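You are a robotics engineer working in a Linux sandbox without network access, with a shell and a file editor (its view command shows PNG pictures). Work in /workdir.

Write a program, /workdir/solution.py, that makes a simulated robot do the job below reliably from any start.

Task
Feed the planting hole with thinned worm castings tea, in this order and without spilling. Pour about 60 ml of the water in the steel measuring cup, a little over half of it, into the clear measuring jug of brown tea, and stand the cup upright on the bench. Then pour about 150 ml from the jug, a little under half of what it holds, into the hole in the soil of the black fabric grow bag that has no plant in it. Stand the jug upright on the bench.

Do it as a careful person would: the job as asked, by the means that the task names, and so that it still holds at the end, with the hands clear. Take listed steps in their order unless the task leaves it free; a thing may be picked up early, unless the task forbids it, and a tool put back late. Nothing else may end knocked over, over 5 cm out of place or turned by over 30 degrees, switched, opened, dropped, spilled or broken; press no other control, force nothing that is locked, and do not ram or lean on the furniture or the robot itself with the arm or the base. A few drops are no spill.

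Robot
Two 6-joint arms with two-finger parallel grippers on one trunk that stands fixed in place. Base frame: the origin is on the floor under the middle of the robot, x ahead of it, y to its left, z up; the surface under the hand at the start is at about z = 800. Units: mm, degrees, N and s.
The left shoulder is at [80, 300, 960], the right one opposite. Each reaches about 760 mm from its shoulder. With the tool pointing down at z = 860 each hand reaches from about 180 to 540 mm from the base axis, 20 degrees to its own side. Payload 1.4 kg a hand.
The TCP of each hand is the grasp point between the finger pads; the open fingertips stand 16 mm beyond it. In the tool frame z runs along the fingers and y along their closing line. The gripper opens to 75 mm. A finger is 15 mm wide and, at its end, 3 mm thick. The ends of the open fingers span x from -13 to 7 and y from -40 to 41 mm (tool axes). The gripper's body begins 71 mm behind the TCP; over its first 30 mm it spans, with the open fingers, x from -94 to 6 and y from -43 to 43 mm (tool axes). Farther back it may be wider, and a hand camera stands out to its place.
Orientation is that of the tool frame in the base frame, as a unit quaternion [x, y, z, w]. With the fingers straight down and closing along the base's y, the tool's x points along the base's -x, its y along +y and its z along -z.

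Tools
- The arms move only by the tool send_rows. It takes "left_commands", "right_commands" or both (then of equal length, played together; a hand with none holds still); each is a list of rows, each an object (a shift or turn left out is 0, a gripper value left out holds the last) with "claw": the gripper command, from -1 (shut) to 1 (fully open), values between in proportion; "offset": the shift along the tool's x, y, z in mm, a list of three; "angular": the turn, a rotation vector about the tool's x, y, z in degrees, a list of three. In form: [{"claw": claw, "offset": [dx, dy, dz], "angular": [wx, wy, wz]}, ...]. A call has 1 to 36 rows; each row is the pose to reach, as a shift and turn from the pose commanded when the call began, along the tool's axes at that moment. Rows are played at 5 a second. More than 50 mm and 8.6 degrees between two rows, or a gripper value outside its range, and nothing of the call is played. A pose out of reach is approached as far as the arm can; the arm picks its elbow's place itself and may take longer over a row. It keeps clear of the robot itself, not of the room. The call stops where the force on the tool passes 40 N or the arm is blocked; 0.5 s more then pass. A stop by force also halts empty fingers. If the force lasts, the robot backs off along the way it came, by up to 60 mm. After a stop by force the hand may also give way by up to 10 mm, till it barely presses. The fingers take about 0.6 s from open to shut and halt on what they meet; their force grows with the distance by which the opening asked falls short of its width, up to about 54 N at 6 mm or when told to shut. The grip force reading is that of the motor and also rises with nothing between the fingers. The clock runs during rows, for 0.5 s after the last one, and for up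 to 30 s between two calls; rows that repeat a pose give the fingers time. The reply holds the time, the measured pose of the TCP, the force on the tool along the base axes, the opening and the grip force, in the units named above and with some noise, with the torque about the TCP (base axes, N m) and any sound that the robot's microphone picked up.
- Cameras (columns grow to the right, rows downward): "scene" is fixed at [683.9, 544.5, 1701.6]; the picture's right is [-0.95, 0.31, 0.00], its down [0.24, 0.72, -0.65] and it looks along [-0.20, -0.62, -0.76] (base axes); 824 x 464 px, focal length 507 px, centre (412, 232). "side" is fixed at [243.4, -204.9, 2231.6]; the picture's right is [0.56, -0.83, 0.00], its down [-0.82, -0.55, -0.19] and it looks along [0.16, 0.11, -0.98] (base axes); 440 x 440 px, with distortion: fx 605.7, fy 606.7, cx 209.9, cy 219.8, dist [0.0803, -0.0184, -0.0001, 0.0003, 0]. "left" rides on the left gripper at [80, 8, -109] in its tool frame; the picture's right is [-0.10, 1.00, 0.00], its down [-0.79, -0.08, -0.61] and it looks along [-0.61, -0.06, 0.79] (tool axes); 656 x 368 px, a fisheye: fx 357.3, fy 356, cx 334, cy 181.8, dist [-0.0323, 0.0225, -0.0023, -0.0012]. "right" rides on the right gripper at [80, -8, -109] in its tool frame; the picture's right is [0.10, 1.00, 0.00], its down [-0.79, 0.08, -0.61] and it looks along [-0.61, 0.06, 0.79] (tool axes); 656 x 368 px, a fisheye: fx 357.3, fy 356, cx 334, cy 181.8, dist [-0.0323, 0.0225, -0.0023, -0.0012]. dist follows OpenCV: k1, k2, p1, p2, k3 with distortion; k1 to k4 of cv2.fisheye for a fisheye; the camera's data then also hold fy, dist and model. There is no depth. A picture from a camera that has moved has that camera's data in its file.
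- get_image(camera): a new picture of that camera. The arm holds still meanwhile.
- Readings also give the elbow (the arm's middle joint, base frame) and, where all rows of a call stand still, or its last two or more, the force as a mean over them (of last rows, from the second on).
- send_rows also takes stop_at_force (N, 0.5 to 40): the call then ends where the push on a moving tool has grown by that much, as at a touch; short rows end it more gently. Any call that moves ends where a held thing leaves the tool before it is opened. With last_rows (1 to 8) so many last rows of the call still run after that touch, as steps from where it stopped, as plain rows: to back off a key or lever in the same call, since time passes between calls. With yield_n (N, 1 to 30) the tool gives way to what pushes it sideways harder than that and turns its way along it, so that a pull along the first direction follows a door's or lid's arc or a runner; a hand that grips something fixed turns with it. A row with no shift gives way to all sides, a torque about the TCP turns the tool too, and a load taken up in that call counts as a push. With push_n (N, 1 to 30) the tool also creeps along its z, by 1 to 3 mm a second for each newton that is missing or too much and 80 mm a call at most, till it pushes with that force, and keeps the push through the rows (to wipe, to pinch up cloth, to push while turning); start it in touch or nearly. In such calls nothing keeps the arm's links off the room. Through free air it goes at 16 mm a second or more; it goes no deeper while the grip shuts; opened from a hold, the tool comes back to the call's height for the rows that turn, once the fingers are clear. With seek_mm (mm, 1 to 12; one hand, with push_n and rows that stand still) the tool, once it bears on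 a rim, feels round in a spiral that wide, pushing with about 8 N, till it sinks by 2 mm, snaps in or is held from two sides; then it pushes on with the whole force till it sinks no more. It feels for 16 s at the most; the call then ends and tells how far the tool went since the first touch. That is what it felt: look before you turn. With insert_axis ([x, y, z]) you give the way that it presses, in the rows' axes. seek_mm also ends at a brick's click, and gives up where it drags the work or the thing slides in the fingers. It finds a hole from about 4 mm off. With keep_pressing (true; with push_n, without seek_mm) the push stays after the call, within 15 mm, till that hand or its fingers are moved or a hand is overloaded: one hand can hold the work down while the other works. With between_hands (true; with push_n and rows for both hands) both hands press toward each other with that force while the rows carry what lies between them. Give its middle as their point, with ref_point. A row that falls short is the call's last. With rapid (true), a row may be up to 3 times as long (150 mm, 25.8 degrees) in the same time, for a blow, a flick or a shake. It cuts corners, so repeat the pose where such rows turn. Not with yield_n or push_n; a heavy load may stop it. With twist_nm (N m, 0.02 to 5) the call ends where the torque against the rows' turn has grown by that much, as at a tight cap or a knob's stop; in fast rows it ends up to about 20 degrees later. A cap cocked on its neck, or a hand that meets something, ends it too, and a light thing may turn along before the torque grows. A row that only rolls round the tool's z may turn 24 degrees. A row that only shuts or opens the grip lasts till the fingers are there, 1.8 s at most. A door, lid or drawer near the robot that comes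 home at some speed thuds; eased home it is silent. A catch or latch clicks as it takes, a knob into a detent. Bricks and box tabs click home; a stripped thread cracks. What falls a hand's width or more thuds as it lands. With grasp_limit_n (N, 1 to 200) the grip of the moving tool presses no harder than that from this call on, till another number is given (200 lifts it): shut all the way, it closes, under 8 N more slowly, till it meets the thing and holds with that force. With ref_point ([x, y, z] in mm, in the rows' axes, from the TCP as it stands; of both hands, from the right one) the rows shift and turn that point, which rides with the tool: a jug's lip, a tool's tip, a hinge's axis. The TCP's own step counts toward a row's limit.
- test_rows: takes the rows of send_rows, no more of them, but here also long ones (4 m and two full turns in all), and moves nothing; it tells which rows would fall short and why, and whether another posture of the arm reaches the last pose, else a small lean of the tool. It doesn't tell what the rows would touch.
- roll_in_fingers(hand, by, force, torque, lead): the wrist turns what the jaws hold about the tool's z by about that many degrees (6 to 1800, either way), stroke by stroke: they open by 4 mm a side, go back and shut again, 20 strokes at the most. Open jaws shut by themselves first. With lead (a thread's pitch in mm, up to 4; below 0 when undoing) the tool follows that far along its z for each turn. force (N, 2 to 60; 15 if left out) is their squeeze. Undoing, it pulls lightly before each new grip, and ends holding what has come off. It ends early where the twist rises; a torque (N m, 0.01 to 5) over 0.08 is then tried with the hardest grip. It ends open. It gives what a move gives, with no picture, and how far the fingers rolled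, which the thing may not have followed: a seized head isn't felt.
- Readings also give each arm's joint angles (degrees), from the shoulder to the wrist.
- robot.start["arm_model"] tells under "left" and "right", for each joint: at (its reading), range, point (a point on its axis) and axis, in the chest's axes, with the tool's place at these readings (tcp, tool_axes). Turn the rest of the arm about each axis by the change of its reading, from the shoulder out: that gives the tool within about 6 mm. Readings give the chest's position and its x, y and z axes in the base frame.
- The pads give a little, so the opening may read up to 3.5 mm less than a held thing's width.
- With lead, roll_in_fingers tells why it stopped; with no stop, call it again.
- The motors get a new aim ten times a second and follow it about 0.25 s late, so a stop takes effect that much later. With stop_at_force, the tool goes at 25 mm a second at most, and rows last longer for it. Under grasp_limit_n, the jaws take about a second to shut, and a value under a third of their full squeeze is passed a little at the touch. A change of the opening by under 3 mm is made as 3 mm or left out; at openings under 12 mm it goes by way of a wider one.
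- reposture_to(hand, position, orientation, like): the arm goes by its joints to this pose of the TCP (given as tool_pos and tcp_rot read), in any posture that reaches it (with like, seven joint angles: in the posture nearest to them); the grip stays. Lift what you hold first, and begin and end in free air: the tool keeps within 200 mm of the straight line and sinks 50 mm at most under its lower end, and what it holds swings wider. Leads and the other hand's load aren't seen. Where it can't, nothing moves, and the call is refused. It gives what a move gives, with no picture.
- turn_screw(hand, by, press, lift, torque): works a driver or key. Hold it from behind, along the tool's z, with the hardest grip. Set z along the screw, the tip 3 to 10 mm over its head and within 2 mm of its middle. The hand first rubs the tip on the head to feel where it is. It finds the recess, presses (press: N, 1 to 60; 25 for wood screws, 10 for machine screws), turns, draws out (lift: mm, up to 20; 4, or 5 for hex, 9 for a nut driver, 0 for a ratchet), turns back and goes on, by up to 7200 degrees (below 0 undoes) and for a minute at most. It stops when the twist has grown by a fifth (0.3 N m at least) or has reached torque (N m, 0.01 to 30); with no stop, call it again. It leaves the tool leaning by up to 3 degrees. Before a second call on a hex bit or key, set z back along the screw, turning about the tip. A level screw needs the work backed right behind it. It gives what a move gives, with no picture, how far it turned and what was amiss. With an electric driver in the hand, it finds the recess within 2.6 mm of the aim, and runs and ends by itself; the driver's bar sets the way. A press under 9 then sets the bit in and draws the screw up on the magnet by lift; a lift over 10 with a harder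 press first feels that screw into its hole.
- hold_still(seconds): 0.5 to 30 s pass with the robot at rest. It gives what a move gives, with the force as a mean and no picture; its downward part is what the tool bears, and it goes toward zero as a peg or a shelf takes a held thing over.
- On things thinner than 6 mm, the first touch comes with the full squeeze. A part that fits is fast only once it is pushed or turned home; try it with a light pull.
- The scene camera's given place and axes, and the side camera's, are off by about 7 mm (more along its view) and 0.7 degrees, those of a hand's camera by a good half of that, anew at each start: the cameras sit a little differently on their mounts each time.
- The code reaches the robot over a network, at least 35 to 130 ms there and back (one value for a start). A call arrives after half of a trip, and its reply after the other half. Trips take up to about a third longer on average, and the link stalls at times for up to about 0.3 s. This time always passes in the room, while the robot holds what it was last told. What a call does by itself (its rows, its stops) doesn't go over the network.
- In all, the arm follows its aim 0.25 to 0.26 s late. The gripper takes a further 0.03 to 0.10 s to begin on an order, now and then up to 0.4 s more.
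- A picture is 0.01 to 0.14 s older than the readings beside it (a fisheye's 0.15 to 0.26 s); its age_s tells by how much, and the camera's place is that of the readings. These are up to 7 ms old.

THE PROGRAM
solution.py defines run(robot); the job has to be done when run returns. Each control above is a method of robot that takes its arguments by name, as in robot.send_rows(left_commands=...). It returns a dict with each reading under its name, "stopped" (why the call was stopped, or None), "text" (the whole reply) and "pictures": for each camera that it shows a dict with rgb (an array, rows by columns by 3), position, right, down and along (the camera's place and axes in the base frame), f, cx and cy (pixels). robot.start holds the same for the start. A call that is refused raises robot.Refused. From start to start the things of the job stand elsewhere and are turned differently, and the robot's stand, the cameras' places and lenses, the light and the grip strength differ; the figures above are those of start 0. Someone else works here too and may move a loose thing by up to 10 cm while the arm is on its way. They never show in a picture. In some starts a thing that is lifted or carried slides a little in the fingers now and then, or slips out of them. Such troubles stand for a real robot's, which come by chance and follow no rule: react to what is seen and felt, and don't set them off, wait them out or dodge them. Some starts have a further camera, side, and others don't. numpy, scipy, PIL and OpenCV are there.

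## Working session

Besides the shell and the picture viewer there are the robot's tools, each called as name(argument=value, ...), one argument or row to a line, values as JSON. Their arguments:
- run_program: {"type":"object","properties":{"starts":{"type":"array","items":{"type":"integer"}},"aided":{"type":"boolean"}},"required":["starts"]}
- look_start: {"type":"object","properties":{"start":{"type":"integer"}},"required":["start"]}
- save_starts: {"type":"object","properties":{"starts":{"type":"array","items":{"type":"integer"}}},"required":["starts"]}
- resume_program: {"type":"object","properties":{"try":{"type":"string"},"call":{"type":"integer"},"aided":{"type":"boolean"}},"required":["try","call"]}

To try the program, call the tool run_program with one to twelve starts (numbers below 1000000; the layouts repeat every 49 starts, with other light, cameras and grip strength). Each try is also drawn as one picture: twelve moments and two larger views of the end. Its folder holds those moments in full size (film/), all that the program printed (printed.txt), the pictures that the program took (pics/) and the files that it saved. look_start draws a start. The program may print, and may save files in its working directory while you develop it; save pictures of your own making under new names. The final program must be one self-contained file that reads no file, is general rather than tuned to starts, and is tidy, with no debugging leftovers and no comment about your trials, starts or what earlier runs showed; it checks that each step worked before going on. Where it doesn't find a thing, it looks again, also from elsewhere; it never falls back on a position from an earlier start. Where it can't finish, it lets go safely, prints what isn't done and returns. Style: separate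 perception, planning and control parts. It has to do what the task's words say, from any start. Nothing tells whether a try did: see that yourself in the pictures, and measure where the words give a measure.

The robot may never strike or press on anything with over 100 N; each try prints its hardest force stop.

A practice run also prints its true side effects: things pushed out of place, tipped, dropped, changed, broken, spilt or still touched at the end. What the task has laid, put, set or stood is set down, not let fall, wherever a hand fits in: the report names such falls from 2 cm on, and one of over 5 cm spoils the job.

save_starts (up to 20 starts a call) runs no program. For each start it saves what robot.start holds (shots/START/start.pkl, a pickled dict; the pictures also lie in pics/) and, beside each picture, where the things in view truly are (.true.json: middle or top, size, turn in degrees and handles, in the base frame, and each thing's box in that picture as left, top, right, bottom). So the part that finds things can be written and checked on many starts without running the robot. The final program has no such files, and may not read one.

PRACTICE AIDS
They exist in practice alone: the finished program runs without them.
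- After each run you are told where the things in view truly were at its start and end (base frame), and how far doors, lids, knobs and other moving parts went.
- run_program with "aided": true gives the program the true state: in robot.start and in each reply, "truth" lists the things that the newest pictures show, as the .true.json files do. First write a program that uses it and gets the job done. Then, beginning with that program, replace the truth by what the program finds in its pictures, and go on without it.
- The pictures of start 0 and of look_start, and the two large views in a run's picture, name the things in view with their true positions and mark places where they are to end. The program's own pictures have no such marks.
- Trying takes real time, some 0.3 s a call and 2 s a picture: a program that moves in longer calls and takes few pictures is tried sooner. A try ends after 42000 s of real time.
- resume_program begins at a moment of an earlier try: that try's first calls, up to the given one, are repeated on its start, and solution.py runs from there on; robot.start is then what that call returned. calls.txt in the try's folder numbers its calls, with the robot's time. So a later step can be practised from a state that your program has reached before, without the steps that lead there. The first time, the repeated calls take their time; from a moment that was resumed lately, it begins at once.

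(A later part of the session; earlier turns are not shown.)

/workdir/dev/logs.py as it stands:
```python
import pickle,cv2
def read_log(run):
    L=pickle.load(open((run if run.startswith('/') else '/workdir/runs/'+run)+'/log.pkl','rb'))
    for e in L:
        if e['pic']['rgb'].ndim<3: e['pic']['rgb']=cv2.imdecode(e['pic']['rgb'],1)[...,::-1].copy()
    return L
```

```bash
cd /workdir; for s in 163 173 155 156 168 184 162; do echo "=== $s"; grep -E "gauge|record|recount|SLID|PRINT| go |dose|showing|NO PATH|!!|sunk|take |feel|down pic" runs/029_start$s/trace.txt | grep -v "every row" | sed 's/ q \[.*//; s/([0-9]*s)$//' | cut -c1-150; done
```

```text
=== 163
 157.5 !! [('stopped', 'stopped in row 20 (right hand): the held thing left the tool; the commanded pose is now the measured one')]
 159.6 PRINT Held up: the right arm's move ended early (stopped in row 20 (right hand): the held thing left the tool; the commanded pose is now the me
 159.6 down pic 22 open 0.0 ERR top [ -9.3  20.9 -69.6] rot [ -5.2   2.1 100.1] tilt 0
 256.7 take right jug   grip az -48 lean 45
 283.3 feel [5, 7, 6, 6, 6, 7, 14]
 283.3 down pic 33 open 6.6 ERR top [ 4.6 -3.9  3.1] rot [ 0.3 -0.5 -5.8] tilt 1
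 356.3 take right cup   grip az -88 lean 24
 382.7 gauge      pic 43 ok merit 0.81 vis 1.00 size 34 290.4 ml [-2.9 -2.1  1.5] 
 382.7 record  cup done 0.0 lag 0.0 
 382.7 go 34.5 43.9 36.0 [ 509.  -288.5  940.5] 260 pic 44 open 5.3 ERR top [ 1.8 -2.8  4. ] rot [-0.1 -1.2  0.6] tilt 12
 409.2 dose   reached 43.62964082030379 
 411.8 gauge      pic 47 ok merit 0.75 vis 1.00 size 34 324.6 ml [ 0.  0. -0.] 
 411.8 record  cup done 34.1 lag 2.3 
 411.8 go 43.6 52.5 25.9 [ 509.  -288.5  940.5] 260 pic 48 open 5.0 ERR top [ 1.5 -3.   5.6] rot [-0.5 -3.4  0.7] tilt 11
 443.8 opening right 5.0 4.6 tilt 9 dose
 443.8 dose   reached 52.19652089155701 
 446.4 gauge      pic 51 ok merit 0.75 vis 1.00 size 35 346.0 ml [ 0.  0. -0.] 
 446.4 record  cup done 55.6 lag 3.7 
 479.2 feel [0, 1, 1, 1, 2, 8, 14]
 479.2 down pic 53 open 4.6 ERR top [ 3.5 -2.1  3. ] rot [ 0.5 -1.  -0.6] tilt 2
 557.1 take left jug   grip az 0 lean 68
 557.1 showing  [ 512.2 -268.3] yaw 172 
 565.3 gauge      pic 63 ok merit 0.80 vis 1.00 size 38 327.1 ml [-6.9 -4.  -0.7] 
 565.3 sunk 7.4 pic 64 open 9.6 ERR top [ 5.7 -3.3 -7.6] rot [0.7 1.8 4. ] tilt 2
 565.3 record  jug done 0.0 lag 0.0 
 580.5 go 56.0 59.9 85.0 [ 587.6  197.6 1065. ] 60 pic 67 open 9.6 ERR top [ 3.  -0.6  0.5] rot [-0.7  2.1  3.6] tilt 42
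 604.7 dose   reached 59.814529879478165 
 622.2 gauge      pic 68 ok merit 0.83 vis 1.00 size 35 246.3 ml [-4.5 -0.9 -8.1] 
 622.2 sunk 11.0 pic 69 open 9.6 ERR top [  5.8  -2.9 -11.3] rot [1.7 0.9 4.4] tilt 2
 622.2 record  jug done 82.0 lag 2.7 
 637.0 go 59.8 63.3 68.0 [ 588.1  197.4 1065. ] 60 pic 72 open 9.6 ERR top [ 3.8 -2.1  0.4] rot [0.3 2.9 3. ] tilt 42
 663.1 dose   reached 63.47174176980159 
 682.6 gauge      pic 73 ok merit 0.81 vis 1.00 size 33 183.5 ml [-4.5 -0.5 -5.7] 
 682.6 sunk 8.2 pic 74 open 9.6 ERR top [ 6.4 -6.3 -8.3] rot [2.5 1.3 4. ] tilt 3
 682.6 record  jug done 145.5 lag 3.1 
 705.5 feel [-1, 4, 5, 3, 7, 8, 14]
 705.5 down pic 75 open 9.6 ERR top [ 7.1 -3.6  2.7] rot [0.  1.2 4.2] tilt 1
 745.7 recount  jug 188.5 done 161.1 
 755.7 PRINT Water added: 56 ml. Tea poured: 161 ml.
=== 173
 120.7 PRINT Held up: the cup does not show where it was.
 172.2 take right cup   grip az 45 lean 31
 196.2 gauge      pic 26 ok merit 0.63 vis 1.00 size 34 302.2 ml [ 1.5 -3.  -3.1] 
 196.2 record  cup done 0.0 lag 0.0 
 196.2 go 34.5 43.9 36.0 [ 561.8 -121.7  940.5] 140 pic 27 open 4.7 ERR top [3.6 4.8 2.2] rot [-2.6  0.9 -1.6] tilt 13
 224.0 dose   reached 44.06422613046777 
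 226.5 gauge      pic 30 ok merit 0.57 vis 1.00 size 34 337.2 ml [-0. -0. -0.] 
 226.5 record  cup done 35.0 lag 2.5 
 226.5 go 44.1 52.7 25.0 [ 561.8 -121.7  940.5] 140 pic 31 open 4.7 ERR top [-1.1  1.9  4.6] rot [ 0.2 -1.3  0.7] tilt 13
 253.9 dose   reached 52.61336822966456 
 256.4 gauge      pic 34 ok merit 0.60 vis 1.00 size 35 355.9 ml [ 0. -0.  0.] 
 256.4 record  cup done 53.6 lag 4.9 
 256.4 go 52.6 55.1 6.4 [ 561.8 -121.7  940.5] 140 pic 35 open 4.7 ERR top [ 0.4 -1.6  5. ] rot [ 0.9 -0.4 -0.6] tilt 12
 283.8 dose   reached 55.190841244002534 
 286.4 gauge      pic 38 BAD merit 0.54 vis 1.00 size 35 361.8 ml [-0. -0.  0.] 
 295.1 gauge      pic 39 ok merit 0.69 vis 1.00 size 35 344.8 ml [-2.8 -0.7 -2.7] 
 295.1 record  cup done 42.6 lag 11.2 
 295.1 go 55.2 61.4 17.4 [ 561.8 -121.7  940.5] 140 pic 40 open 4.7 ERR top [ 0.2 -1.2  5.6] rot [ 0.7 -1.5 -0.3] tilt 13
 325.2 dose   reached 61.62240848549217 
 327.8 gauge      pic 43 ok merit 0.65 vis 1.00 size 35 359.6 ml [0. 0. 0.] 
 327.8 record  cup done 57.3 lag 12.5 
 358.3 feel [0, 2, 1, 1, 1, 3, 8]
 358.3 down pic 45 open 4.3 ERR top [5.3 1.3 9.1] rot [-0.1  0.4 -1.3] tilt 1
 439.3 take right jug   grip az 0 lean 62
 466.4 feel [3, 4, 4, 3, 7, 13, 20]
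 466.4 down pic 55 open 9.6 ERR top [20.4  7.5 -3.8] rot [-0.8  1.5  5.9] tilt 1
 538.6 take left jug   grip az 0 lean 68
 538.6 showing  [ 416.8 -210. ] yaw -140 
 564.4 gauge      pic 64 ok merit 0.78 vis 1.00 size 49 363.7 ml [ -3.2  -3.7 -12.3] 
 564.4 sunk 15.4 pic 65 open 9.6 ERR top [ 8.2  5.1 -7.6] rot [-0.8 -0.5  0.8] tilt 1
 564.4 record  jug done 0.0 lag 0.0 
 579.2 go 55.3 59.1 85.0 [ 532.8  240.9 1065. ] 90 pic 68 open 9.6 ERR top [ 2.3 12.9  7.8] rot [-1.1  2.1  0.7] tilt 42
 600.2 dose   reached 59.28091968741322 
 606.0 ** SLID jug [ 1.8  1.1 10.2] [-0.1 -1.4 -1.1] opening 9.6
 618.3 gauge      pic 69 ok merit 0.86 vis 1.00 size 45 273.6 ml [-7.2  5.  -5.7] 
 618.3 sunk -2.2 pic 70 open 9.6 ERR top [ 4.1 12.   1.8] rot [-4.5 -3.5  1.5] tilt 6
 618.3 record  jug done 88.6 lag 2.6 
 631.5 go 59.3 62.3 61.4 [ 532.4  240.9 1064.9] 90 pic 73 open 9.3 ERR top [9.9 9.  3.4] rot [-0.8  6.3 -5.4] tilt 42
 652.9 dose   reached 62.13243602882817 
 670.6 gauge      pic 74 ok merit 0.69 vis 1.00 size 38 28.6 ml [-9.1  1.1 34.1] 
 670.6 sunk -14.4 pic 75 open 9.0 ERR top [17.1 -4.1 -0.8] rot [11.6  9.4  0. ] tilt 15
 670.6 record  jug done 130.6 lag 3.4 
 683.8 go 62.1 63.1 19.4 [ 532.3  240.7 1064.9] 90 pic 78 open 8.7 ERR top [16.   6.9  3.1] rot [ -0.5  13.7 -12.5] tilt 44
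 705.1 dose   reached 62.914812819868345 
 721.6 gauge      pic 79 BAD merit 0.65 vis 1.00 size 38 37.2 ml [-14.3   7.9  29. ] 
 729.5 gauge      pic 80 BAD merit 0.76 vis 0.79 size 37 -12.1 ml [-17.2 -12.   54.2] 
 729.5 !! [('right hand would fall short', 'row 22 (row 22: joint 4 at its end (1 is at the shoulder); short by 12.0 mm and 340.0 degrees; another pos
 736.3 gauge      pic 81 ok merit 0.66 vis 1.00 size 35 200.8 ml [-15.7  15.3   0.7] 
 736.3 sunk -16.0 pic 82 open 8.7 ERR top [17.9 -4.7 -1.9] rot [14.4 12.2  0.3] tilt 19
 736.3 record  jug done 159.1 lag 2.7 
 758.2 feel [4, 3, 5, 3, 9, 16]
 758.2 down pic 83 open 8.7 ERR top [17.9 -4.6  0.3] rot [14.8 11.8  0.2] tilt 17
 794.9 recount  jug 188.9 done 176.0 
 803.4 PRINT Water added: 57 ml. Tea poured: 176 ml.
=== 155
 159.2 take right cup   grip az 110 lean 34
 183.4 gauge      pic 24 ok merit 0.81 vis 1.00 size 31 273.1 ml [-4.2  8.8 -1.3] 
 183.4 record  cup done 0.0 lag 0.0 
 183.4 go 34.5 43.9 36.0 [ 533.2 -114.   940.6] 260 pic 25 open 5.0 ERR top [-7.4  2.3 -0.9] rot [-0.5  2.5 -1.9] tilt 11
 214.3 dose   reached 43.84939217789227 
 216.9 gauge      pic 28 ok merit 0.79 vis 1.00 size 31 304.8 ml [-0. -0. -0.] 
 216.9 record  cup done 31.7 lag 3.2 
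 216.9 go 43.8 53.4 28.3 [ 533.2 -114.   940.6] 260 pic 29 open 5.0 ERR top [-13.7   1.7   2.7] rot [  0.3   2.5 -15. ] tilt 10
 248.7 dose   reached 53.23745963673192 
 251.3 gauge      pic 32 ok merit 0.80 vis 1.00 size 32 321.1 ml [-0. -0. -0.] 
 251.3 record  cup done 48.0 lag 7.5 
 251.3 go 53.2 57.7 12.0 [ 533.2 -114.   940.6] 260 pic 33 open 5.0 ERR top [-12.7   1.1   1.4] rot [ -0.2   3.4 -23.4] tilt 10
 282.6 dose   reached 57.47278680477847 
 285.2 gauge      pic 36 ok merit 0.80 vis 1.00 size 32 331.1 ml [-0. -0. -0.] 
 285.2 record  cup done 58.0 lag 8.1 
 317.6 feel [1, 2, 2, 2, 1, 7, 14]
 317.6 down pic 38 open 4.7 ERR top [-2.4 12.4  3.4] rot [  1.7   1.5 -24. ] tilt 2
 400.1 take left jug   grip az 0 lean 74
 400.1 showing  [ 532.3 -180. ] yaw -140 
 414.3 gauge      pic 49 ok merit 0.88 vis 1.00 size 46 350.6 ml [-1.8 -4.7 -3.8] 
 414.3 sunk 9.4 pic 50 open 9.5 ERR top [-2.3  4.3 -4.9] rot [-1.1 -0.2  0.4] tilt 1
 414.3 record  jug done 0.0 lag 0.0 
 427.9 go 55.7 59.5 85.0 [ 495.7  188.1 1065. ] 75 pic 53 open 9.5 ERR top [-8.4  6.8  3.7] rot [ 0.2  2.4 -0.3] tilt 41
 450.5 dose   reached 59.24758228207322 
 467.8 gauge      pic 54 ok merit 0.84 vis 1.00 size 43 275.1 ml [-3.1  4.4  0.7] 
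 467.8 sunk -5.3 pic 55 open 9.4 ERR top [-3.7 13.1  0.1] rot [-3.4 -2.4  2.2] tilt 4
 467.8 record  jug done 78.3 lag 2.6 
 481.9 go 59.2 62.8 71.7 [ 499.9  187.2 1065. ] 90 pic 58 open 9.2 ERR top [-3.4  4.4  2.1] rot [ 0.1  6.2 -4.6] tilt 41
 505.7 dose   reached 62.99550042944393 
 511.0 ** SLID jug [ 0.6  2.  -0.1] [ 1.4 12.1  0. ] opening 8.8
 517.5 ** SLID jug [ 0.4 -2.8  3.2] [ -2.1 -21.8  -0.2] opening 8.8
 523.1 gauge      pic 59 ok merit 0.84 vis 1.00 size 41 227.0 ml [-10.2  13.   -0.7] 
 523.1 sunk -12.8 pic 60 open 8.8 ERR top [ 6.1  0.3 -0.1] rot [8.3 7.4 0.6] tilt 11
 523.1 record  jug done 131.5 lag 3.8 
 535.6 go 63.0 64.0 18.5 [ 496.1  187.5 1065. ] 75 pic 63 open 8.3 ERR top [-3.3  5.4  4.2] rot [ 3.  11.6 -9.2] tilt 43
 557.8 dose   reached 63.79819670711534 
 578.0 gauge      pic 64 BAD merit 0.59 vis 0.80 size 39 248.7 ml [-20.8  39.6  -7.7] 
 584.9 gauge      pic 65 BAD merit 0.64 vis 0.73 size 38 157.3 ml [-20.4   8.8  29.6] 
 591.1 gauge      pic 66 BAD merit 0.64 vis 0.77 size 39 167.7 ml [-18.8  11.   24.1] 
 597.3 gauge      pic 67 BAD merit 0.64 vis 0.70 size 36 278.1 ml [-17.6  50.9 -20. ] 
 603.7 gauge      pic 68 ok merit 0.71 vis 1.00 size 43 181.7 ml [-19.6  19.3  17.6] 
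 603.7 sunk -38.1 pic 69 open 7.7 ERR top [2.8 1.7 6.5] rot [13.5 11.3  1.1] tilt 18
 603.7 record  jug done 163.2 lag 2.9 
 629.9 feel [0, 1, 1, 1, 3, 9, 16]
 629.9 down pic 70 open 7.7 ERR top [5.  2.4 8.1] rot [13.8 11.3  1.7] tilt 16
 666.0 recount  jug 193.3 done 163.6 
 673.3 PRINT Water added: 58 ml. Tea poured: 164 ml.
=== 156
 154.4 take right jug   grip az -113 lean 45
 167.0 ** SLID jug [-14.   -5.2  -5.3] [ 8.8 -0.4  3.2] opening 4.1
 184.4 feel [4, 9, 5, 5, 7, 14]
 184.4 down pic 23 open 4.1 ERR top [ 5.2 -1.2 -1.5] rot [ 5.8 -0.6 10.3] tilt 6
 260.6 take right cup   grip az 56 lean 16
 282.0 gauge      pic 33 ok merit 0.83 vis 1.00 size 32 290.5 ml [-2.3  0.5 -2. ] 
 282.0 record  cup done 0.0 lag 0.0 
 282.0 go 34.5 43.9 36.0 [ 499.3 -284.4  940.5] 220 pic 34 open 5.4 ERR top [-7.3 10.1 -3.6] rot [-1.8  3.6 -1.9] tilt 9
 297.9 dose   reached 42.037528663642355 
 300.5 gauge      pic 37 ok merit 0.82 vis 1.00 size 33 307.6 ml [ 0.  0. -0.] 
 300.5 record  cup done 17.1 lag 5.3 
 300.5 go 42.0 52.9 36.0 [ 499.3 -284.4  940.5] 220 pic 38 open 4.8 ERR top [-6.9  8.5  5.1] rot [ -0.3   3.8 -13.6] tilt 7
 332.5 dose   reached 52.84044732497289 
 335.1 gauge      pic 41 ok merit 0.78 vis 1.00 size 34 343.7 ml [0. 0. 0.] 
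 335.1 record  cup done 53.2 lag 5.2 
 335.1 go 52.8 55.4 6.8 [ 499.3 -284.4  940.5] 220 pic 42 open 4.8 ERR top [-9.1  9.3  6.2] rot [ -1.4   0.9 -10.6] tilt 6
 364.9 dose   reached 55.53765056089836 
 367.5 gauge      pic 45 ok merit 0.82 vis 1.00 size 34 350.8 ml [0. 0. 0.] 
 367.5 record  cup done 60.3 lag 5.2 
 398.9 feel [5, 5, 5, 4, 4, 8, 16]
 398.9 down pic 47 open 4.1 ERR top [-7.8  4.6  1.1] rot [-2.   0.3 -4.7] tilt 1
 472.8 take left jug   grip az 0 lean 74
 472.8 showing  [ 498.2 -270. ] yaw 180 
 486.0 gauge      pic 57 ok merit 0.83 vis 1.00 size 44 349.8 ml [ 0.8  5.1 -2.6] 
 486.0 sunk -1.5 pic 58 open 9.2 ERR top [ 4.4 13.6 -1.6] rot [0.5 1.  0.7] tilt 1
 486.0 record  jug done 0.0 lag 0.0 
 501.7 go 56.0 59.9 85.0 [ 547.6  219.8 1065. ] 60 pic 61 open 8.5 ERR top [-16.7  14.2   1.9] rot [0.9 2.2 0.5] tilt 41
 525.3 dose   reached 59.75011391993934 
 541.8 gauge      pic 62 ok merit 0.88 vis 1.00 size 40 273.3 ml [ 3.4 15.8 -2.7] 
 541.8 sunk -10.0 pic 63 open 8.5 ERR top [ 6.8 16.  -1.5] rot [3.5 0.8 1.6] tilt 4
 541.8 record  jug done 79.1 lag 2.8 
 554.7 go 59.8 63.3 70.9 [ 547.7  218.7 1065. ] 60 pic 66 open 8.2 ERR top [-13.3  11.7   1.6] rot [ 3.3  5.7 -3.6] tilt 41
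 576.7 dose   reached 63.223801037414674 
 582.2 ** SLID jug [-0.6 -2.7 -5.3] [ 1.3 16.7  0.3] opening 7.8
 587.6 ** SLID jug [ 3.  -1.7  9.8] [ -1.8 -18.2   1. ] opening 7.8
 589.0 ** SLID jug [ 1.  -0.1 -8.2] [ 2.6 22.1 -0.8] opening 7.8
 590.4 ** SLID jug [-2.2  0.1  8.7] [ -2.6 -22.6   0.2] opening 7.8
 596.0 gauge      pic 67 ok merit 0.74 vis 1.00 size 38 200.4 ml [ 2.7 22.8  2.6] 
 596.0 sunk -19.5 pic 68 open 7.8 ERR top [ 5.4 10.3 -2.1] rot [12.5  0.6  1.5] tilt 12
 596.0 record  jug done 149.6 lag 2.7 
 612.1 ** SLID jug [ 1.4  0.3 -7.6] [ 2.1 20.8  0.2] opening 7.8
 617.1 feel [0, -2, 0, 1, 7, 14, 20]
 617.1 down pic 69 open 7.8 ERR top [ 3.1 34.3 -0.2] rot [-8.2  0.2  2.4] tilt 10
 650.2 !! [('right hand out of reach, approached as far as the arm can', "row 9 (row 9: the arm would meet the robot's body; short by 13.0 mm and 6.0 
 652.2 PRINT Held up: the right arm's move ended early (row 9 (row 9: the arm would meet the robot's body; short by 13.0 mm and 6.0 degrees)).
 689.4 PRINT Water added: 60 ml. Tea poured: 150 ml.
=== 168
 184.6 take right cup   grip az 65 lean 27
 208.8 gauge      pic 25 ok merit 0.82 vis 1.00 size 33 287.4 ml [-1.6 -2.  -1.8] 
 208.8 record  cup done 0.0 lag 0.0 
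 208.8 go 34.5 43.9 36.0 [ 505.5 -110.4  940.5] 260 pic 26 open 5.1 ERR top [ -5.9 -13.8   2.1] rot [-1.9 -4.   4.1] tilt 12
 234.2 dose   reached 43.841856942620396 
 236.8 gauge      pic 29 ok merit 0.79 vis 1.00 size 34 316.8 ml [0. 0. 0.] 
 236.8 record  cup done 29.3 lag 3.9 
 236.8 go 43.8 54.1 30.7 [ 505.5 -110.4  940.5] 260 pic 30 open 5.1 ERR top [ -6.5 -13.3   2.2] rot [-1.9 -4.3  3.6] tilt 12
 264.8 dose   reached 53.9112230944441 
 267.3 gauge      pic 33 ok merit 0.79 vis 1.00 size 34 345.8 ml [0. 0. 0.] 
 267.3 record  cup done 58.4 lag 4.4 
 296.3 feel [0, 0, -1, 0, -1, 6, 12]
 296.3 down pic 35 open 5.1 ERR top [ -0.3 -10.8   4.8] rot [-1.1 -0.4  9.5] tilt 1
 386.1 take right jug   grip az 0 lean 62
 415.4 feel [1, 2, 1, 2, 1, 9, 17]
 415.4 down pic 45 open 9.7 ERR top [ 6.5 -5.5  2.4] rot [ 0.3 -0.4 -4.5] tilt 2
 486.0 take left jug   grip az 0 lean 62
 486.0 showing  [ 496.5 -205.2] yaw 94 
 495.6 gauge      pic 54 ok merit 0.88 vis 1.00 size 42 357.3 ml [ 2.6  2.8 -9.8] 
 495.6 sunk 5.7 pic 55 open 9.7 ERR top [ 2.1 -7.  -7.8] rot [ 1.   1.6 -5.2] tilt 2
 495.6 record  jug done 0.0 lag 0.0 
 511.5 go 56.2 60.1 85.0 [ 450.4  181.9 1065. ] 270 pic 58 open 9.7 ERR top [ 1.8 -3.   0.7] rot [ 0.4  2.8 -4. ] tilt 41
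 536.2 dose   reached 60.00559486362277 
 553.6 gauge      pic 59 ok merit 0.86 vis 1.00 size 40 271.5 ml [ 3.3  2.2 -6.4] 
 553.6 sunk 2.4 pic 60 open 9.7 ERR top [ 3.2 -6.4 -5.1] rot [ 0.6  1.5 -5.4] tilt 2
 553.6 record  jug done 85.6 lag 2.5 
 570.4 go 60.0 63.3 64.4 [ 451.1  181.9 1065. ] 270 pic 63 open 9.7 ERR top [ 2.2 -3.5  0.1] rot [ 0.5  3.3 -4. ] tilt 41
 593.3 dose   reached 63.53773656156873 
 610.7 gauge      pic 64 ok merit 0.95 vis 1.00 size 38 209.7 ml [ 4.1  3.3 -7.9] 
 610.7 sunk 2.4 pic 65 open 9.7 ERR top [ 3.  -6.3 -5. ] rot [ 0.7  1.3 -5.5] tilt 2
 610.7 record  jug done 148.3 lag 2.8 
 634.6 feel [5, 5, 6, 5, 5, 11, 18]
 634.6 down pic 66 open 9.7 ERR top [ 3.4 -7.2 -3.5] rot [ 0.6  1.  -5.6] tilt 1
 675.0 recount  jug 200.4 done 144.7 
 684.7 PRINT Water added: 58 ml. Tea poured: 145 ml.
=== 184
 152.4 take right jug   grip az 42 lean 45
 174.3 feel [2, 3, 7, 5, 4, 9, 16]
 174.3 down pic 23 open 7.1 ERR top [-1.4  5.4  2.5] rot [-0.4 -0.4 -0.7] tilt 1
 243.6 take right cup   grip az -59 lean 33
 269.2 gauge      pic 33 ok merit 0.82 vis 1.00 size 33 302.8 ml [ 3.9 -0.  -2.6] 
 269.2 record  cup done 0.0 lag 0.0 
 269.2 go 34.5 43.9 36.0 [ 574.  -273.4  940.5] 100 pic 34 open 4.9 ERR top [-6.8  5.  -1.2] rot [ 0.   0.5 -1.3] tilt 12
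 296.3 dose   reached 43.945529407641494 
 298.8 gauge      pic 37 ok merit 0.66 vis 1.00 size 33 333.7 ml [-0. -0.  0.] 
 298.8 record  cup done 30.9 lag 3.5 
 298.8 go 43.9 53.7 29.1 [ 574.  -273.4  940.5] 100 pic 38 open 4.9 ERR top [-10.8   4.    3.7] rot [-0.2  4.3 10.9] tilt 12
 327.6 dose   reached 53.63215725887126 
 330.2 gauge      pic 41 BAD merit 0.49 vis 1.00 size 34 356.9 ml [-0.  0. -0.] 
 340.8 gauge      pic 42 ok merit 0.80 vis 1.00 size 35 343.7 ml [-9.8  1.4 -4.1] 
 340.8 record  cup done 40.9 lag 10.2 
 340.8 go 53.6 60.4 19.1 [ 574.  -273.4  940.5] 100 pic 43 open 4.8 ERR top [-11.8   0.8   3.1] rot [ 0.   3.6 11.1] tilt 12
 371.4 dose   reached 60.583397430397575 
 373.9 gauge      pic 46 ok merit 0.80 vis 1.00 size 35 357.3 ml [ 0.  0. -0.] 
 373.9 record  cup done 54.5 lag 12.5 
 373.9 go 60.6 62.7 5.5 [ 574.  -273.4  940.5] 100 pic 47 open 4.8 ERR top [-11.3   3.7   3.2] rot [-0.1  0.8  3.3] tilt 12
 402.5 dose   reached 62.507865452004275 
 405.0 gauge      pic 50 ok merit 0.82 vis 1.00 size 35 361.5 ml [0. 0. 0.] 
 405.0 record  cup done 58.7 lag 12.8 
 437.5 feel [2, 2, 1, 1, 0, 6, 13]
 437.5 down pic 52 open 4.8 ERR top [-5.3  8.5  2.6] rot [2.  1.4 4. ] tilt 1
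 510.2 take right jug   grip az 0 lean 62
 536.8 feel [2, 3, 3, 3, 2, 11, 17]
 536.8 down pic 62 open 9.9 ERR top [-0.5  6.2  0.1] rot [-0.3  0.5 -5.5] tilt 1
 604.0 take left jug   grip az 0 lean 62
 604.0 showing  [ 492.6 -236. ] yaw 76 
 611.9 gauge      pic 71 ok merit 0.94 vis 1.00 size 38 352.6 ml [-2.5  0.5 -9.7] 
 611.9 sunk 11.4 pic 72 open 9.9 ERR top [-1.9  0.7 -9.1] rot [ 2.4  0.  -5.7] tilt 3
 611.9 record  jug done 0.0 lag 0.0 
 619.6 ** SLID jug [ 5.8 -4.3  7.5] [-0.4 -2.   0.5] opening 9.9
 625.3 go 55.3 59.1 85.0 [ 599.4  164.5 1035. ] 285 pic 75 open 9.9 ERR top [-5.6  2.7 -2.2] rot [-0.7  5.9 -2.8] tilt 41
 645.9 dose   reached 58.91371725439611 
 663.1 gauge      pic 76 ok merit 0.92 vis 1.00 size 36 266.3 ml [-4.6  0.7 -5.8] 
 663.1 sunk 8.9 pic 77 open 9.9 ERR top [ 3.3 -0.3 -7.1] rot [ 2.5  2.7 -5.1] tilt 4
 663.1 record  jug done 85.9 lag 2.3 
 678.5 go 58.9 62.1 64.1 [ 570.5  172.2 1035. ] 285 pic 80 open 9.9 ERR top [-2.4  1.7  1.2] rot [-0.5  6.4 -1.2] tilt 42
 701.0 dose   reached 62.16508682797917 
 722.3 gauge      pic 81 ok merit 0.89 vis 1.00 size 34 200.2 ml [-4.8  0.7  0.6] 
 722.3 sunk 2.5 pic 82 open 9.7 ERR top [ 4.2 -1.5 -1.2] rot [ 2.9  3.2 -5.2] tilt 4
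 722.3 record  jug done 151.7 lag 2.3 
 743.7 feel [2, 7, 11, 16]
 743.7 down pic 83 open 9.7 ERR top [ 4.7 -1.2 -0.7] rot [ 2.9  3.7 -4.8] tilt 8
 779.9 recount  jug 214.4 done 150.5 
 789.5 PRINT Water added: 59 ml. Tea poured: 150 ml.
=== 162
 162.9 take right cup   grip az 52 lean 24
 183.1 gauge      pic 24 ok merit 0.83 vis 1.00 size 35 292.3 ml [-4.1 -1.3 -0.9] 
 183.1 record  cup done 0.0 lag 0.0 
 183.1 go 34.5 43.9 36.0 [503.8 -90.1 940.4] 120 pic 25 open 4.6 ERR top [-0.6  3.7 -0.5] rot [0.5 0.2 2. ] tilt 11
 209.1 dose   reached 43.841280227760606 
 211.7 gauge      pic 28 ok merit 0.83 vis 1.00 size 36 324.8 ml [-0. -0.  0.] 
 211.7 record  cup done 32.4 lag 3.0 
 211.7 go 43.8 53.2 27.6 [503.8 -90.1 940.4] 120 pic 29 open 4.5 ERR top [ 0.3  2.7 -1.4] rot [0.3 0.8 1.5] tilt 11
 243.9 dose   reached 53.219151772294516 
 246.5 gauge      pic 32 ok merit 0.84 vis 1.00 size 37 354.5 ml [ 0.  0. -0.] 
 246.5 record  cup done 62.2 lag 2.1 
 279.0 feel [4, 0, 1, 1, 1, 8, 15]
 279.0 down pic 34 open 4.5 ERR top [1.8 3.2 1.5] rot [1.3 0.6 0.2] tilt 2
 354.5 take right jug   grip az 0 lean 62
 380.9 feel [1, 0, 1, 0, 4, 11, 17]
 380.9 down pic 44 open 9.8 ERR top [ 9.6  6.4 -2.2] rot [-1.1  1.3  5.6] tilt 1
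 454.4 take left jug   grip az 0 lean 68
 454.4 showing  [ 408.1 -180. ] yaw -140 
 468.3 gauge      pic 53 ok merit 0.90 vis 1.00 size 46 338.6 ml [ 5.5 -3.  -2.4] 
 468.3 sunk 6.0 pic 54 open 9.6 ERR top [ 4.9  8.1 -7.4] rot [-1.3 -0.9  3.1] tilt 2
 468.3 record  jug done 0.0 lag 0.0 
 482.0 go 55.7 59.6 85.0 [ 491.7  189.9 1065. ] 75 pic 57 open 9.6 ERR top [-3.2  7.5  2.4] rot [0.3 3.1 2.3] tilt 41
 503.4 dose   reached 59.44323156794004 
 519.3 gauge      pic 58 ok merit 0.86 vis 1.00 size 44 262.0 ml [ 6.  -3.3  5.6] 
 519.3 sunk -1.9 pic 59 open 9.6 ERR top [7.6 4.8 0.3] rot [1.3 1.4 3.1] tilt 2
 519.3 record  jug done 79.1 lag 2.7 
 533.4 go 59.4 63.0 70.9 [ 491.8  189.6 1065. ] 75 pic 62 open 9.6 ERR top [-0.4  6.9  3.2] rot [0.3 3.5 0.9] tilt 41
 556.8 dose   reached 63.02225637588897 
 562.3 ** SLID jug [1.6 0.4 8.4] [-1.8 -2.1 -0.7] opening 9.4
 568.9 ** SLID jug [-0.   1.5  0.2] [ 0.8  9.6 -0. ] opening 9.4
 574.3 gauge      pic 63 ok merit 0.89 vis 1.00 size 41 193.3 ml [ 4.1 -1.4  2.6] 
 574.3 sunk -0.9 pic 64 open 9.4 ERR top [ 2.2 10.8 -2.4] rot [-3.3 -3.3  2.6] tilt 5
 574.3 record  jug done 146.7 lag 2.9 
 585.4 ** SLID jug [ 0.  -0.7 -0.7] [-1.5 -9.2  0.6] opening 9.4
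 600.4 feel [10, 8, 8, 9, 8, 14]
 600.4 down pic 65 open 9.4 ERR top [ 6.4  8.6 -1.8] rot [-1.4 -1.3  2.3] tilt 3
 642.8 recount  jug 203.5 done 151.3 
 652.1 PRINT Water added: 62 ml. Tea poured: 151 ml.
```

```bash
cd /workdir && cat dev/levels.py dev/crop.py
```

```text
"""Independent check of the amounts: the standing jug's level in all hand pictures, by phase."""
import sys,re; sys.path.insert(0,'/workdir/dev')
exec(open('/workdir/dev/data.py').read())
for run in sys.argv[1:]:
    lines=open(f'/workdir/runs/{run}/trace.txt').read().splitlines()
    times={k:[float(l.split()[0]) for l in lines if 'record' in l and k+' done' in l] for k in ('cup','jug')}
    pos={int(m[1]):np.array([float(m[2]),float(m[3]),BENCH]) for l in lines for m in [re.search(r'pic (\d+) (?:left|right) jug (?:NEW )?\[ *(\S+) +(\S+?) *\]',l)] if m}
    ph=[[],[],[]]
    for p in logged(run):
        if p.index not in pos: continue
        t=float(p.e['tag'][:-1]);k=0 if not times['cup'] or t<times['cup'][0] else 1 if t>times['cup'][-1] and (not times['jug'] or t<times['jug'][0]) else 2 if times['jug'] and t>times['jug'][-1] else None
        if k is None: continue
        m,s=max((trace(p,JUG,pos[p.index],(30,30,1.5,.3,.3),Unknown([l],8)) for l in range(18,60,5)),key=lambda x:x[0])
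        eye=p.pose()[:3,3]-pos[p.index]
        if m>.55 and s.visible>.85: ph[k].append((tea_volume(s.thing.top.value[0]),(length(eye[:2])/length(eye)**2)**2))
    v=[np.average([a for a,_ in x],weights=[w for _,w in x]) if x else np.nan for x in ph]
    print(run,*[f"{a:.0f}±{np.std([b for b,_ in x]) if x else 0:.0f}({len(x)})" for a,x in zip(v,ph)],f"water {v[1]-v[0]:.0f} tea {v[1]-v[2]:.0f} | said",*re.findall(r'(\d+) ml\.',lines[-1]),'| true tilts',*[l.split()[-1] for l in lines if ' pouring ' in l and 'tilt' in l])
import sys,re; sys.path.insert(0,'/workdir/dev')
exec(open('/workdir/dev/data.py').read())
# crop.py cols RUN:i,j  -> crops round the jug's tea (by truth)
ims=[]
for a in sys.argv[2:]:
    run,ix=a.split(':');P=logged(run)
    for i in map(int,ix.split(',')):
        p=P[i];c=p.project(place(tpose(p,JUG),[(0,0,30)]))[0];r=int(95*p.camera.focal[0]/length(p.pose()[:3,3]-tpose(p,JUG)[:3,3]))
        im=cv2.resize(cv2.getRectSubPix(np.ascontiguousarray(p.e['pic']['rgb'][...,::-1]),(2*r,2*r),tuple(map(float,c))),(300,300),interpolation=cv2.INTER_CUBIC)
        ims.append(cv2.putText(im,f"{run[9:]} #{i}",(3,14),0,.5,(0,255,255),1))
n=int(sys.argv[1]);ims+=[0*ims[0]]*(-len(ims)%n)
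cv2.imwrite('/tmp/m.png',np.vstack([np.hstack(ims[k:k+n]) for k in range(0,len(ims),n)]))
```

```bash
cd /workdir && export OMP_NUM_THREADS=1; (timeout 100 python3 dev/levels.py 029_start163 029_start173 029_start155 029_start184 > /tmp/l1.txt 2>&1 &) ; awk '$1<200' runs/029_start163/trace.txt | grep -E "jug|!!" | cut -c1-170; timeout 60 python3 dev/crop.py 5 029_start173:26,30,38,39,74 029_start184:33,37,41,42,50 029_start155:49,54,59,64,68
```

```text
   0.0   pic 0 scene jug NEW [ 641.8 -141.1] yaw 0 top 49.3 n1 strain 0 TRUE [ 652.6 -139.8  799.7] yaw 81.0 tilt 0
   0.0   pic 1 side jug [ 645.2 -140. ] yaw 0 top 48.8 n2 strain 2 TRUE [ 652.6 -139.8  799.7] yaw 81.0 tilt 0
  15.2   pic 2 scene jug [ 646.9 -140. ] yaw 0 top 47.0 n3 strain 5 TRUE [ 652.6 -139.8  799.7] yaw 81.0 tilt 0
  15.2   pic 3 side jug [ 647.2 -139.4] yaw 0 top 46.6 n4 strain 8 TRUE [ 652.6 -139.8  799.7] yaw 81.0 tilt 0
  19.4   pic 4 right jug [ 649.  -138.5] yaw 0 top 45.7 n5 strain 12 TRUE [ 652.6 -139.8  799.7] yaw 81.0 tilt 0
  30.1   pic 5 right jug [ 648.4 -136.6] yaw 0 top 45.8 n6 strain 15 TRUE [ 652.6 -139.8  799.7] yaw 81.0 tilt 0
  36.3   pic 6 right jug [ 646.9 -137. ] yaw 0 top 45.3 n7 strain 18 TRUE [ 652.6 -139.8  799.7] yaw 81.0 tilt 0
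  40.6   pic 7 right jug [ 646.7 -135.8] yaw 0 top 44.5 n8 strain 24 TRUE [ 652.6 -139.8  799.7] yaw 81.0 tilt 0
  46.9   pic 8 right jug [ 646.8 -135.9] yaw 0 top 44.5 n9 strain 26 TRUE [ 652.6 -139.8  799.7] yaw 81.0 tilt 0
  52.3   pic 9 right jug [ 647.9 -135.9] yaw 0 top 44.4 n10 strain 29 TRUE [ 652.6 -139.8  799.7] yaw 81.0 tilt 0
  57.4   pic 10 right jug [ 648.1 -136. ] yaw 0 top 44.5 n11 strain 30 TRUE [ 652.6 -139.8  799.7] yaw 81.0 tilt 0
  61.7   pic 11 right jug [ 648.3 -136. ] yaw 0 top 44.5 n12 strain 31 TRUE [ 652.6 -139.8  799.7] yaw 81.0 tilt 0
  75.1   pic 12 left jug [ 648.3 -135.9] yaw 0 top 44.5 n13 strain 32 TRUE [ 652.6 -139.8  799.7] yaw 81.0 tilt 0
  79.6   pic 13 left jug [ 648.3 -136.2] yaw 0 top 44.6 n14 strain 35 TRUE [ 652.6 -139.8  799.7] yaw 81.0 tilt 0
  86.7   pic 14 left jug [ 648.3 -136.3] yaw 0 top 44.6 n15 strain 35 TRUE [ 652.6 -139.8  799.7] yaw 81.0 tilt 0
  93.5   pic 15 left jug [ 649.  -137.5] yaw 0 top 44.8 n16 strain 36 TRUE [ 652.6 -139.8  799.7] yaw 81.0 tilt 0
  98.9   pic 16 left jug [ 648.3 -136.7] yaw 0 top 44.7 n17 strain 36 TRUE [ 652.6 -139.8  799.7] yaw 81.0 tilt 0
 109.4 orient jug 17 80.0 margin 9.43
 109.4 jug_for_cup [ 510. -270.] yaw 60 (0s)
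 117.1   pic 17 left jug [ 646.6 -134.8] yaw 80 top 44.5 n18 strain 42 TRUE [ 652.6 -139.8  799.7] yaw 81.0 tilt 0
 127.5   pic 19 left jug [ 646.4 -134.5] yaw 80 top 44.5 n19 strain 44 TRUE [ 652.6 -139.8  799.7] yaw 81.0 tilt 0
 139.0   pic 21 left jug [ 646.3 -134.5] yaw 80 top 44.5 n20 strain 45 TRUE [ 652.6 -139.8  799.7] yaw 81.0 tilt 0
 157.5 !! [('stopped', 'stopped in row 20 (right hand): the held thing left the tool; the commanded pose is now the measured one')]
 184.4   pic 23 right jug [635.5 -95.8] yaw 81 top 44.5 n1 strain 46 TRUE [ 647.  -106.8  799.7] yaw -179.0 tilt 0
 189.5   pic 24 right jug [ 638.8 -102.7] yaw 81 top 44.6 n2 strain 50 TRUE [ 647.  -106.8  799.7] yaw -179.0 tilt 0
 195.7   pic 25 right jug [ 639.7 -103.4] yaw 81 top 44.7 n3 strain 51 TRUE [ 647.  -106.8  799.7] yaw -179.0 tilt 0
 195.7 orient jug 3 -176.0 margin 0.43
```

View /tmp/m.png

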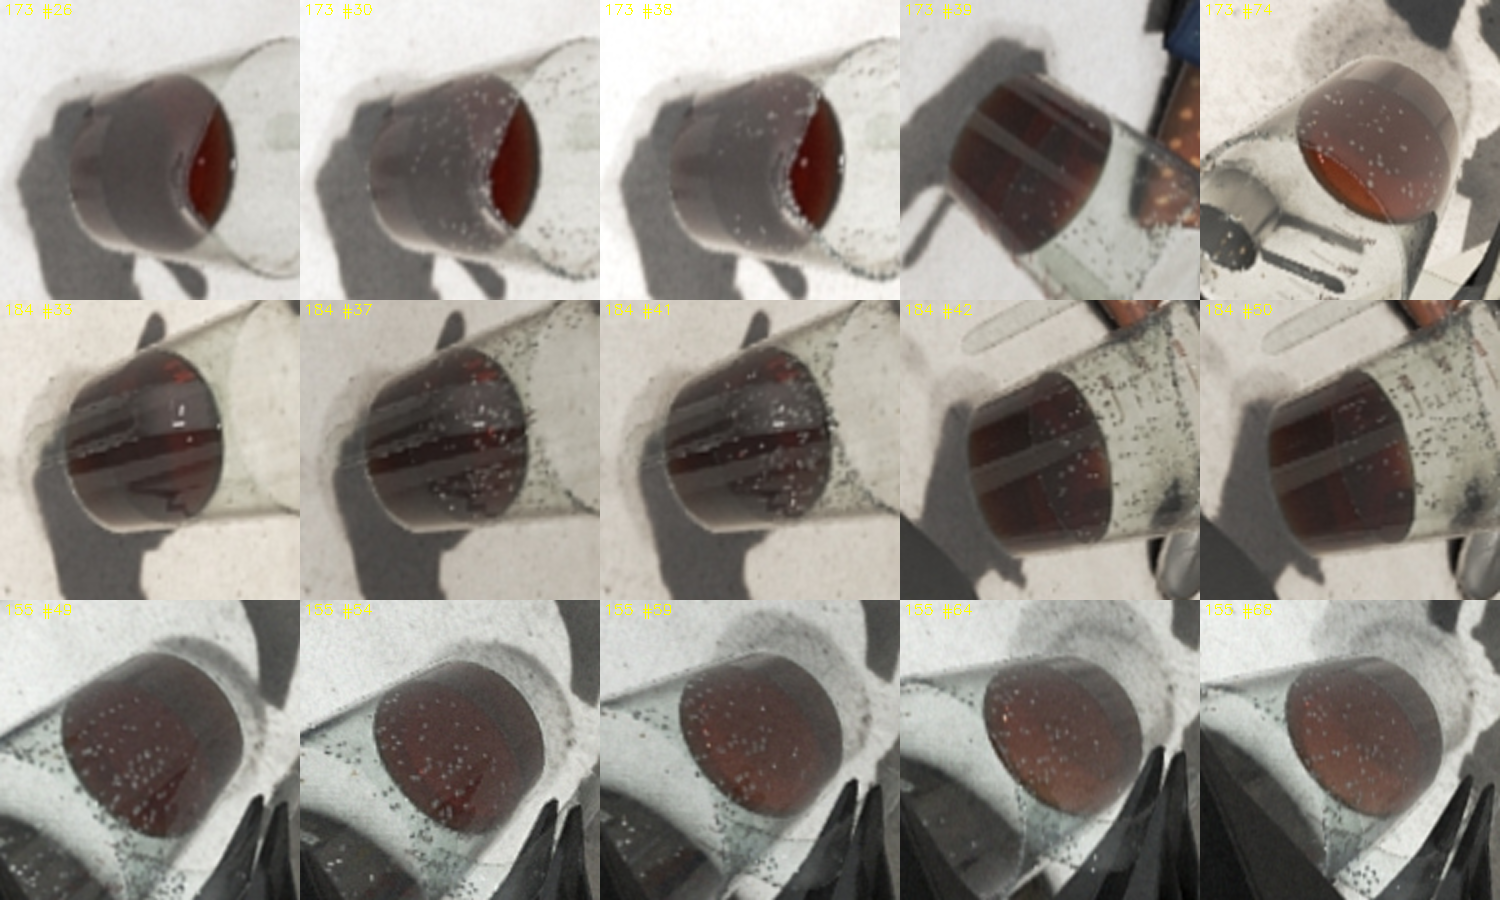

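```bash
cd /workdir && cat /tmp/l1.txt; awk '$1>115 && $1<170' runs/029_start163/trace.txt | cut -c1-170; for s in 163 173 155 156 168 184 162; do grep -E "own pic|lifted|take .*jug" runs/029_start$s/trace.txt | grep -B2 "take .*jug" | grep -v "^--" | cut -c1-130; done; grep -B12 -A3 "cup does not show" runs/029_start173/trace.txt | cut -c1-170
```

```text
 117.1   pic 17 left jug [ 646.6 -134.8] yaw 80 top 44.5 n18 strain 42 TRUE [ 652.6 -139.8  799.7] yaw 81.0 tilt 0
 119.5 grip  right 32.0 TRUE [ 477.1 -148.4  800.2] yaw -171.0 tilt 0 TRUE [ 652.6 -139.8  799.7] yaw 81.0 tilt 0 (0s)
 127.5 own pic 18 ERR top [ 4.9 -3.5 -0.4] rot [ 0.1 -0.   0.8] tilt 0
 127.5   pic 19 left jug [ 646.4 -134.5] yaw 80 top 44.5 n19 strain 44 TRUE [ 652.6 -139.8  799.7] yaw 81.0 tilt 0
 139.0 own pic 20 ERR top [ 6.2 -5.5 -0.4] rot [ 0.1 -0.   0.8] tilt 0
 139.0   pic 21 left jug [ 646.3 -134.5] yaw 80 top 44.5 n20 strain 45 TRUE [ 652.6 -139.8  799.7] yaw 81.0 tilt 0
 152.2 grip  right 6.3 TRUE [ 477.1 -148.4  800.2] yaw -171.0 tilt 0 TRUE [ 650.7 -142.4  800.8] yaw 78.0 tilt 1 (0s)
 157.5 !! [('stopped', 'stopped in row 20 (right hand): the held thing left the tool; the commanded pose is now the measured one')]
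 159.6 opening right 6.3 0.0 tilt 5 follow
 159.6 PRINT Held up: the right arm's move ended early (stopped in row 20 (right hand): the held thing left the tool; the commanded pose is now the measured one).
 159.6 down pic 22 open 0.0 ERR top [ -9.3  20.9 -69.6] rot [ -5.2   2.1 100.1] tilt 0
 163.9 grip  right 32.0 TRUE [ 477.1 -148.4  800.2] yaw -171.0 tilt 0 TRUE [ 647.  -106.8  799.7] yaw -179.0 tilt 0 (0s)
 240.5 own pic 30 ERR top [ 6.9 -3.3 -0.4] rot [-0.   0.1 -3.2] tilt 0
 256.7 lifted pic 32 open 6.6 ERR top [ 1.9 -6.  -2.5] rot [-0.  -0.4 -6.1] tilt 0
 256.7 take right jug   grip az -48 lean 45 q [ 21.1  45.1  52.1  39.5 -14.7 -25.5] (2s)
 543.0 own pic 60 ERR top [ 6.  -4.  -0.3] rot [0.  0.1 3.5] tilt 0
 557.1 lifted pic 62 open 9.6 ERR top [ 5.5 -3.4 -8.6] rot [0.7 1.8 4. ] tilt 2
 557.1 take left jug   grip az 0 lean 68 q [-48.   60.1  48.5  11.9  45.4  24.3] (3s)
 416.6 own pic 52 ERR top [14.   2.1 -0.4] rot [-0.1 -0.   8.1] tilt 0
 439.3 lifted pic 54 open 9.6 ERR top [15.5  8.3 -7. ] rot [-1.3  0.4  6.2] tilt 1
 439.3 take right jug   grip az 0 lean 62 q [  6.   25.8 106.  -16.5  -7.9  -3. ] (2s)
 526.6 own pic 61 ERR top [ 9.7  4.4 -0.4] rot [-0.1  0.   1. ] tilt 0
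 538.6 lifted pic 63 open 9.6 ERR top [ 7.9  7.2 -5.4] rot [-0.7 -0.3  1. ] tilt 0
 538.6 take left jug   grip az 0 lean 68 q [-57.4  55.7  57.6  10.1 -47.  -22.5] (2s)
 383.9 own pic 46 ERR top [-0.7  6.  -0.4] rot [-0.1  0.   0.9] tilt 0
 400.1 lifted pic 48 open 9.5 ERR top [-1.9  6.4 -0.9] rot [-0.3 -0.8  1.1] tilt 1
 400.1 take left jug   grip az 0 lean 74 q [-55.8  60.   53.2  -0.1 -46.5 -15.8] (3s)
 136.2 own pic 20 ERR top [-8.6 10.7 -0.4] rot [-0.1  0.   2. ] tilt 0
 154.4 lifted pic 22 open 6.8 ERR top [-10.1   9.8  -2.2] rot [ 2.4 -0.4  2.1] tilt 2
 154.4 take right jug   grip az -113 lean 45 q [ 23.2  45.7  50.4  48.3 -27.2 -35.6] (2s)
 451.8 own pic 54 ERR top [ 1.1 10.4 -0.2] rot [-0.1  0.1 -0.1] tilt 0
 472.8 lifted pic 56 open 9.2 ERR top [ 2.4 14.2 -2.1] rot [-0.7 -0.2  0. ] tilt 1
 472.8 take left jug   grip az 0 lean 74 q [-58.8  67.6  41.9   0.1  -6.9  -6.1] (3s)
 367.1 own pic 42 ERR top [ 1.3 -3.4 -0.3] rot [ 0.   0.1 -3.7] tilt 0
 386.1 lifted pic 44 open 9.7 ERR top [ 4.9 -2.1  0.1] rot [-0.1  1.5 -5.2] tilt 1
 386.1 take right jug   grip az 0 lean 62 q [ 13.5  18.3 109.8  27.4 -57.3 -64.9] (3s)
 473.6 own pic 51 ERR top [ 1.4 -7.  -0.3] rot [ 0.1  0.  -1.9] tilt 0
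 486.0 lifted pic 53 open 9.7 ERR top [ 1.8 -6.8 -7. ] rot [ 0.9  1.2 -5.3] tilt 2
 486.0 take left jug   grip az 0 lean 62 q [-54.6  48.1  64.4  20.7 -48.3 -36.2] (3s)
 134.8 own pic 20 ERR top [-1.2  4.  -0.4] rot [ 0.1 -0.   0.8] tilt 0
 152.4 lifted pic 22 open 7.1 ERR top [-2.4  2.8 -3.8] rot [ 1.2 -0.  -0.9] tilt 1
 152.4 take right jug   grip az 42 lean 45 q [  6.8  43.9  55.2  39.  -18.7 -22.1] (2s)
 497.7 own pic 59 ERR top [-0.6  5.6 -0.2] rot [ 0.1 -0.  -2.9] tilt 0
 510.2 lifted pic 61 open 9.9 ERR top [-0.8  4.6 -3.9] rot [ 0.4  0.8 -5.2] tilt 1
 510.2 take right jug   grip az 0 lean 62 q [ 15.9  28.2 103.3 -10.   21.2  13.1] (3s)
 590.7 own pic 68 ERR top [-2.1  3.7 -0.2] rot [ 0.1 -0.  -4.9] tilt 0
 604.0 lifted pic 70 open 9.9 ERR top [-1.9  0.7 -9.1] rot [ 2.4  0.  -5.7] tilt 3
 604.0 take left jug   grip az 0 lean 62 q [-50.1  48.4  66.4   9.  -29.8 -20.9] (3s)
 343.6 own pic 41 ERR top [ 6.6  1.5 -0.2] rot [-0.1 -0.   6.3] tilt 0
 354.5 lifted pic 43 open 9.8 ERR top [ 8.4  3.6 -4.4] rot [-0.7  0.9  5. ] tilt 1
 354.5 take right jug   grip az 0 lean 62 q [ 10.4  15.5 121.6 -19.4  -5.6  -0.2] (3s)
 439.4 own pic 50 ERR top [ 2.   4.7 -0.3] rot [-0.1  0.   1.8] tilt 0
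 454.4 lifted pic 52 open 9.6 ERR top [ 5.5  6.4 -4.6] rot [-0.   1.1  2.8] tilt 1
 454.4 take left jug   grip az 0 lean 68 q [-58.9  54.3  59.1  10.9 -47.9 -22.9] (3s)
  90.1 orient cup 9 -86.0 margin 3.76
  94.2   pic 14 left jug [ 581.5 -139.6] yaw 0 top 45.1 n14 strain 42 TRUE [ 588.7 -131.4  799.7] yaw -77.0 tilt 0
  94.2   pic 14 left cup [428.5  31.1] yaw -86 top 52.0 n10 strain 41 TRUE [432.3  37.5 800.3] yaw -85.0 tilt 0
  94.2 orient cup 10 -86.0 margin 4.25
  98.6   pic 15 left cup MISS
  98.6   pic 15 left jug MISS
 104.0   pic 16 left jug [ 580.  -137.6] yaw 0 top 45.0 n15 strain 42 TRUE [ 588.7 -131.4  799.7] yaw -77.0 tilt 0
 104.0   pic 16 left cup [428.2  32.7] yaw -86 top 52.0 n11 strain 43 TRUE [432.3  37.5 800.3] yaw -85.0 tilt 0
 111.6 orient jug 15 -78.0 margin 13.74
 111.6 jug_for_cup None (0s)
 113.5 grip  right 41.9 TRUE [432.3  37.5 800.3] yaw -85.0 tilt 0 TRUE [ 588.7 -131.4  799.7] yaw -77.0 tilt 0 (0s)
 120.7 fit cup pic 17 0.48 [-7.3  5.7 -2.5] ang 1 tilt 0.0>0.2 (0.4s)
 120.7 PRINT Held up: the cup does not show where it was.
 127.9 orient cup 11 -86.0 margin 4.69
 129.5 grip  right 75.0 TRUE [432.3  37.5 800.3] yaw -85.0 tilt 0 TRUE [ 588.7 -131.4  799.7] yaw -77.0 tilt 0 (0s)
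 134.7   pic 18 right cup [427.9  32.4] yaw -86 top 52.0 n12 strain 45 TRUE [432.3  37.5 800.3] yaw -85.0 tilt 0
```

```bash
cd /workdir && export OMP_NUM_THREADS=1; cat /tmp/l1.txt; cat > /tmp/c.py <<'E'
import sys,cv2,numpy as np
sys.path.insert(0,'/workdir/dev')
from logs import read_log
ims=[]
for a in sys.argv[2:]:
    run,ix=a.split(':');L=read_log('029_start'+run)
    for i in map(int,ix.split(',')):
        e=L[i];im=np.ascontiguousarray(e['pic']['rgb'][40:368,170:500,::-1]);im=cv2.resize(im,(390,388),interpolation=cv2.INTER_CUBIC)
        ims.append(cv2.putText(im,f"{run} #{i} {e['cam']} {e['opening'].get(e['cam'])}",(3,14),0,.5,(0,0,255),1))
n=int(sys.argv[1]);ims+=[0*ims[0]]*(-len(ims)%n)
cv2.imwrite('/tmp/m.png',np.vstack([np.hstack(ims[k:k+n]) for k in range(0,len(ims),n)]))
E
timeout 60 python3 /tmp/c.py 4 168:53 184:70 163:62,20 155:48,69 156:56,68 173:63,82 162:52,64
```

```text
029_start163 291±7(23) 343±3(6) 178±2(4) water 51 tea 164 | said 56 161 | true tilts
029_start173 293±10(12) 360±6(11) 163±7(3) water 67 tea 197 | said 57 176 | true tilts
029_start155 285±22(14) 358±4(6) 186±1(3) water 73 tea 171 | said 58 164 | true tilts
029_start184 292±10(17) 346±20(9) 206±7(3) water 54 tea 140 | said 59 150 | true tilts
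```

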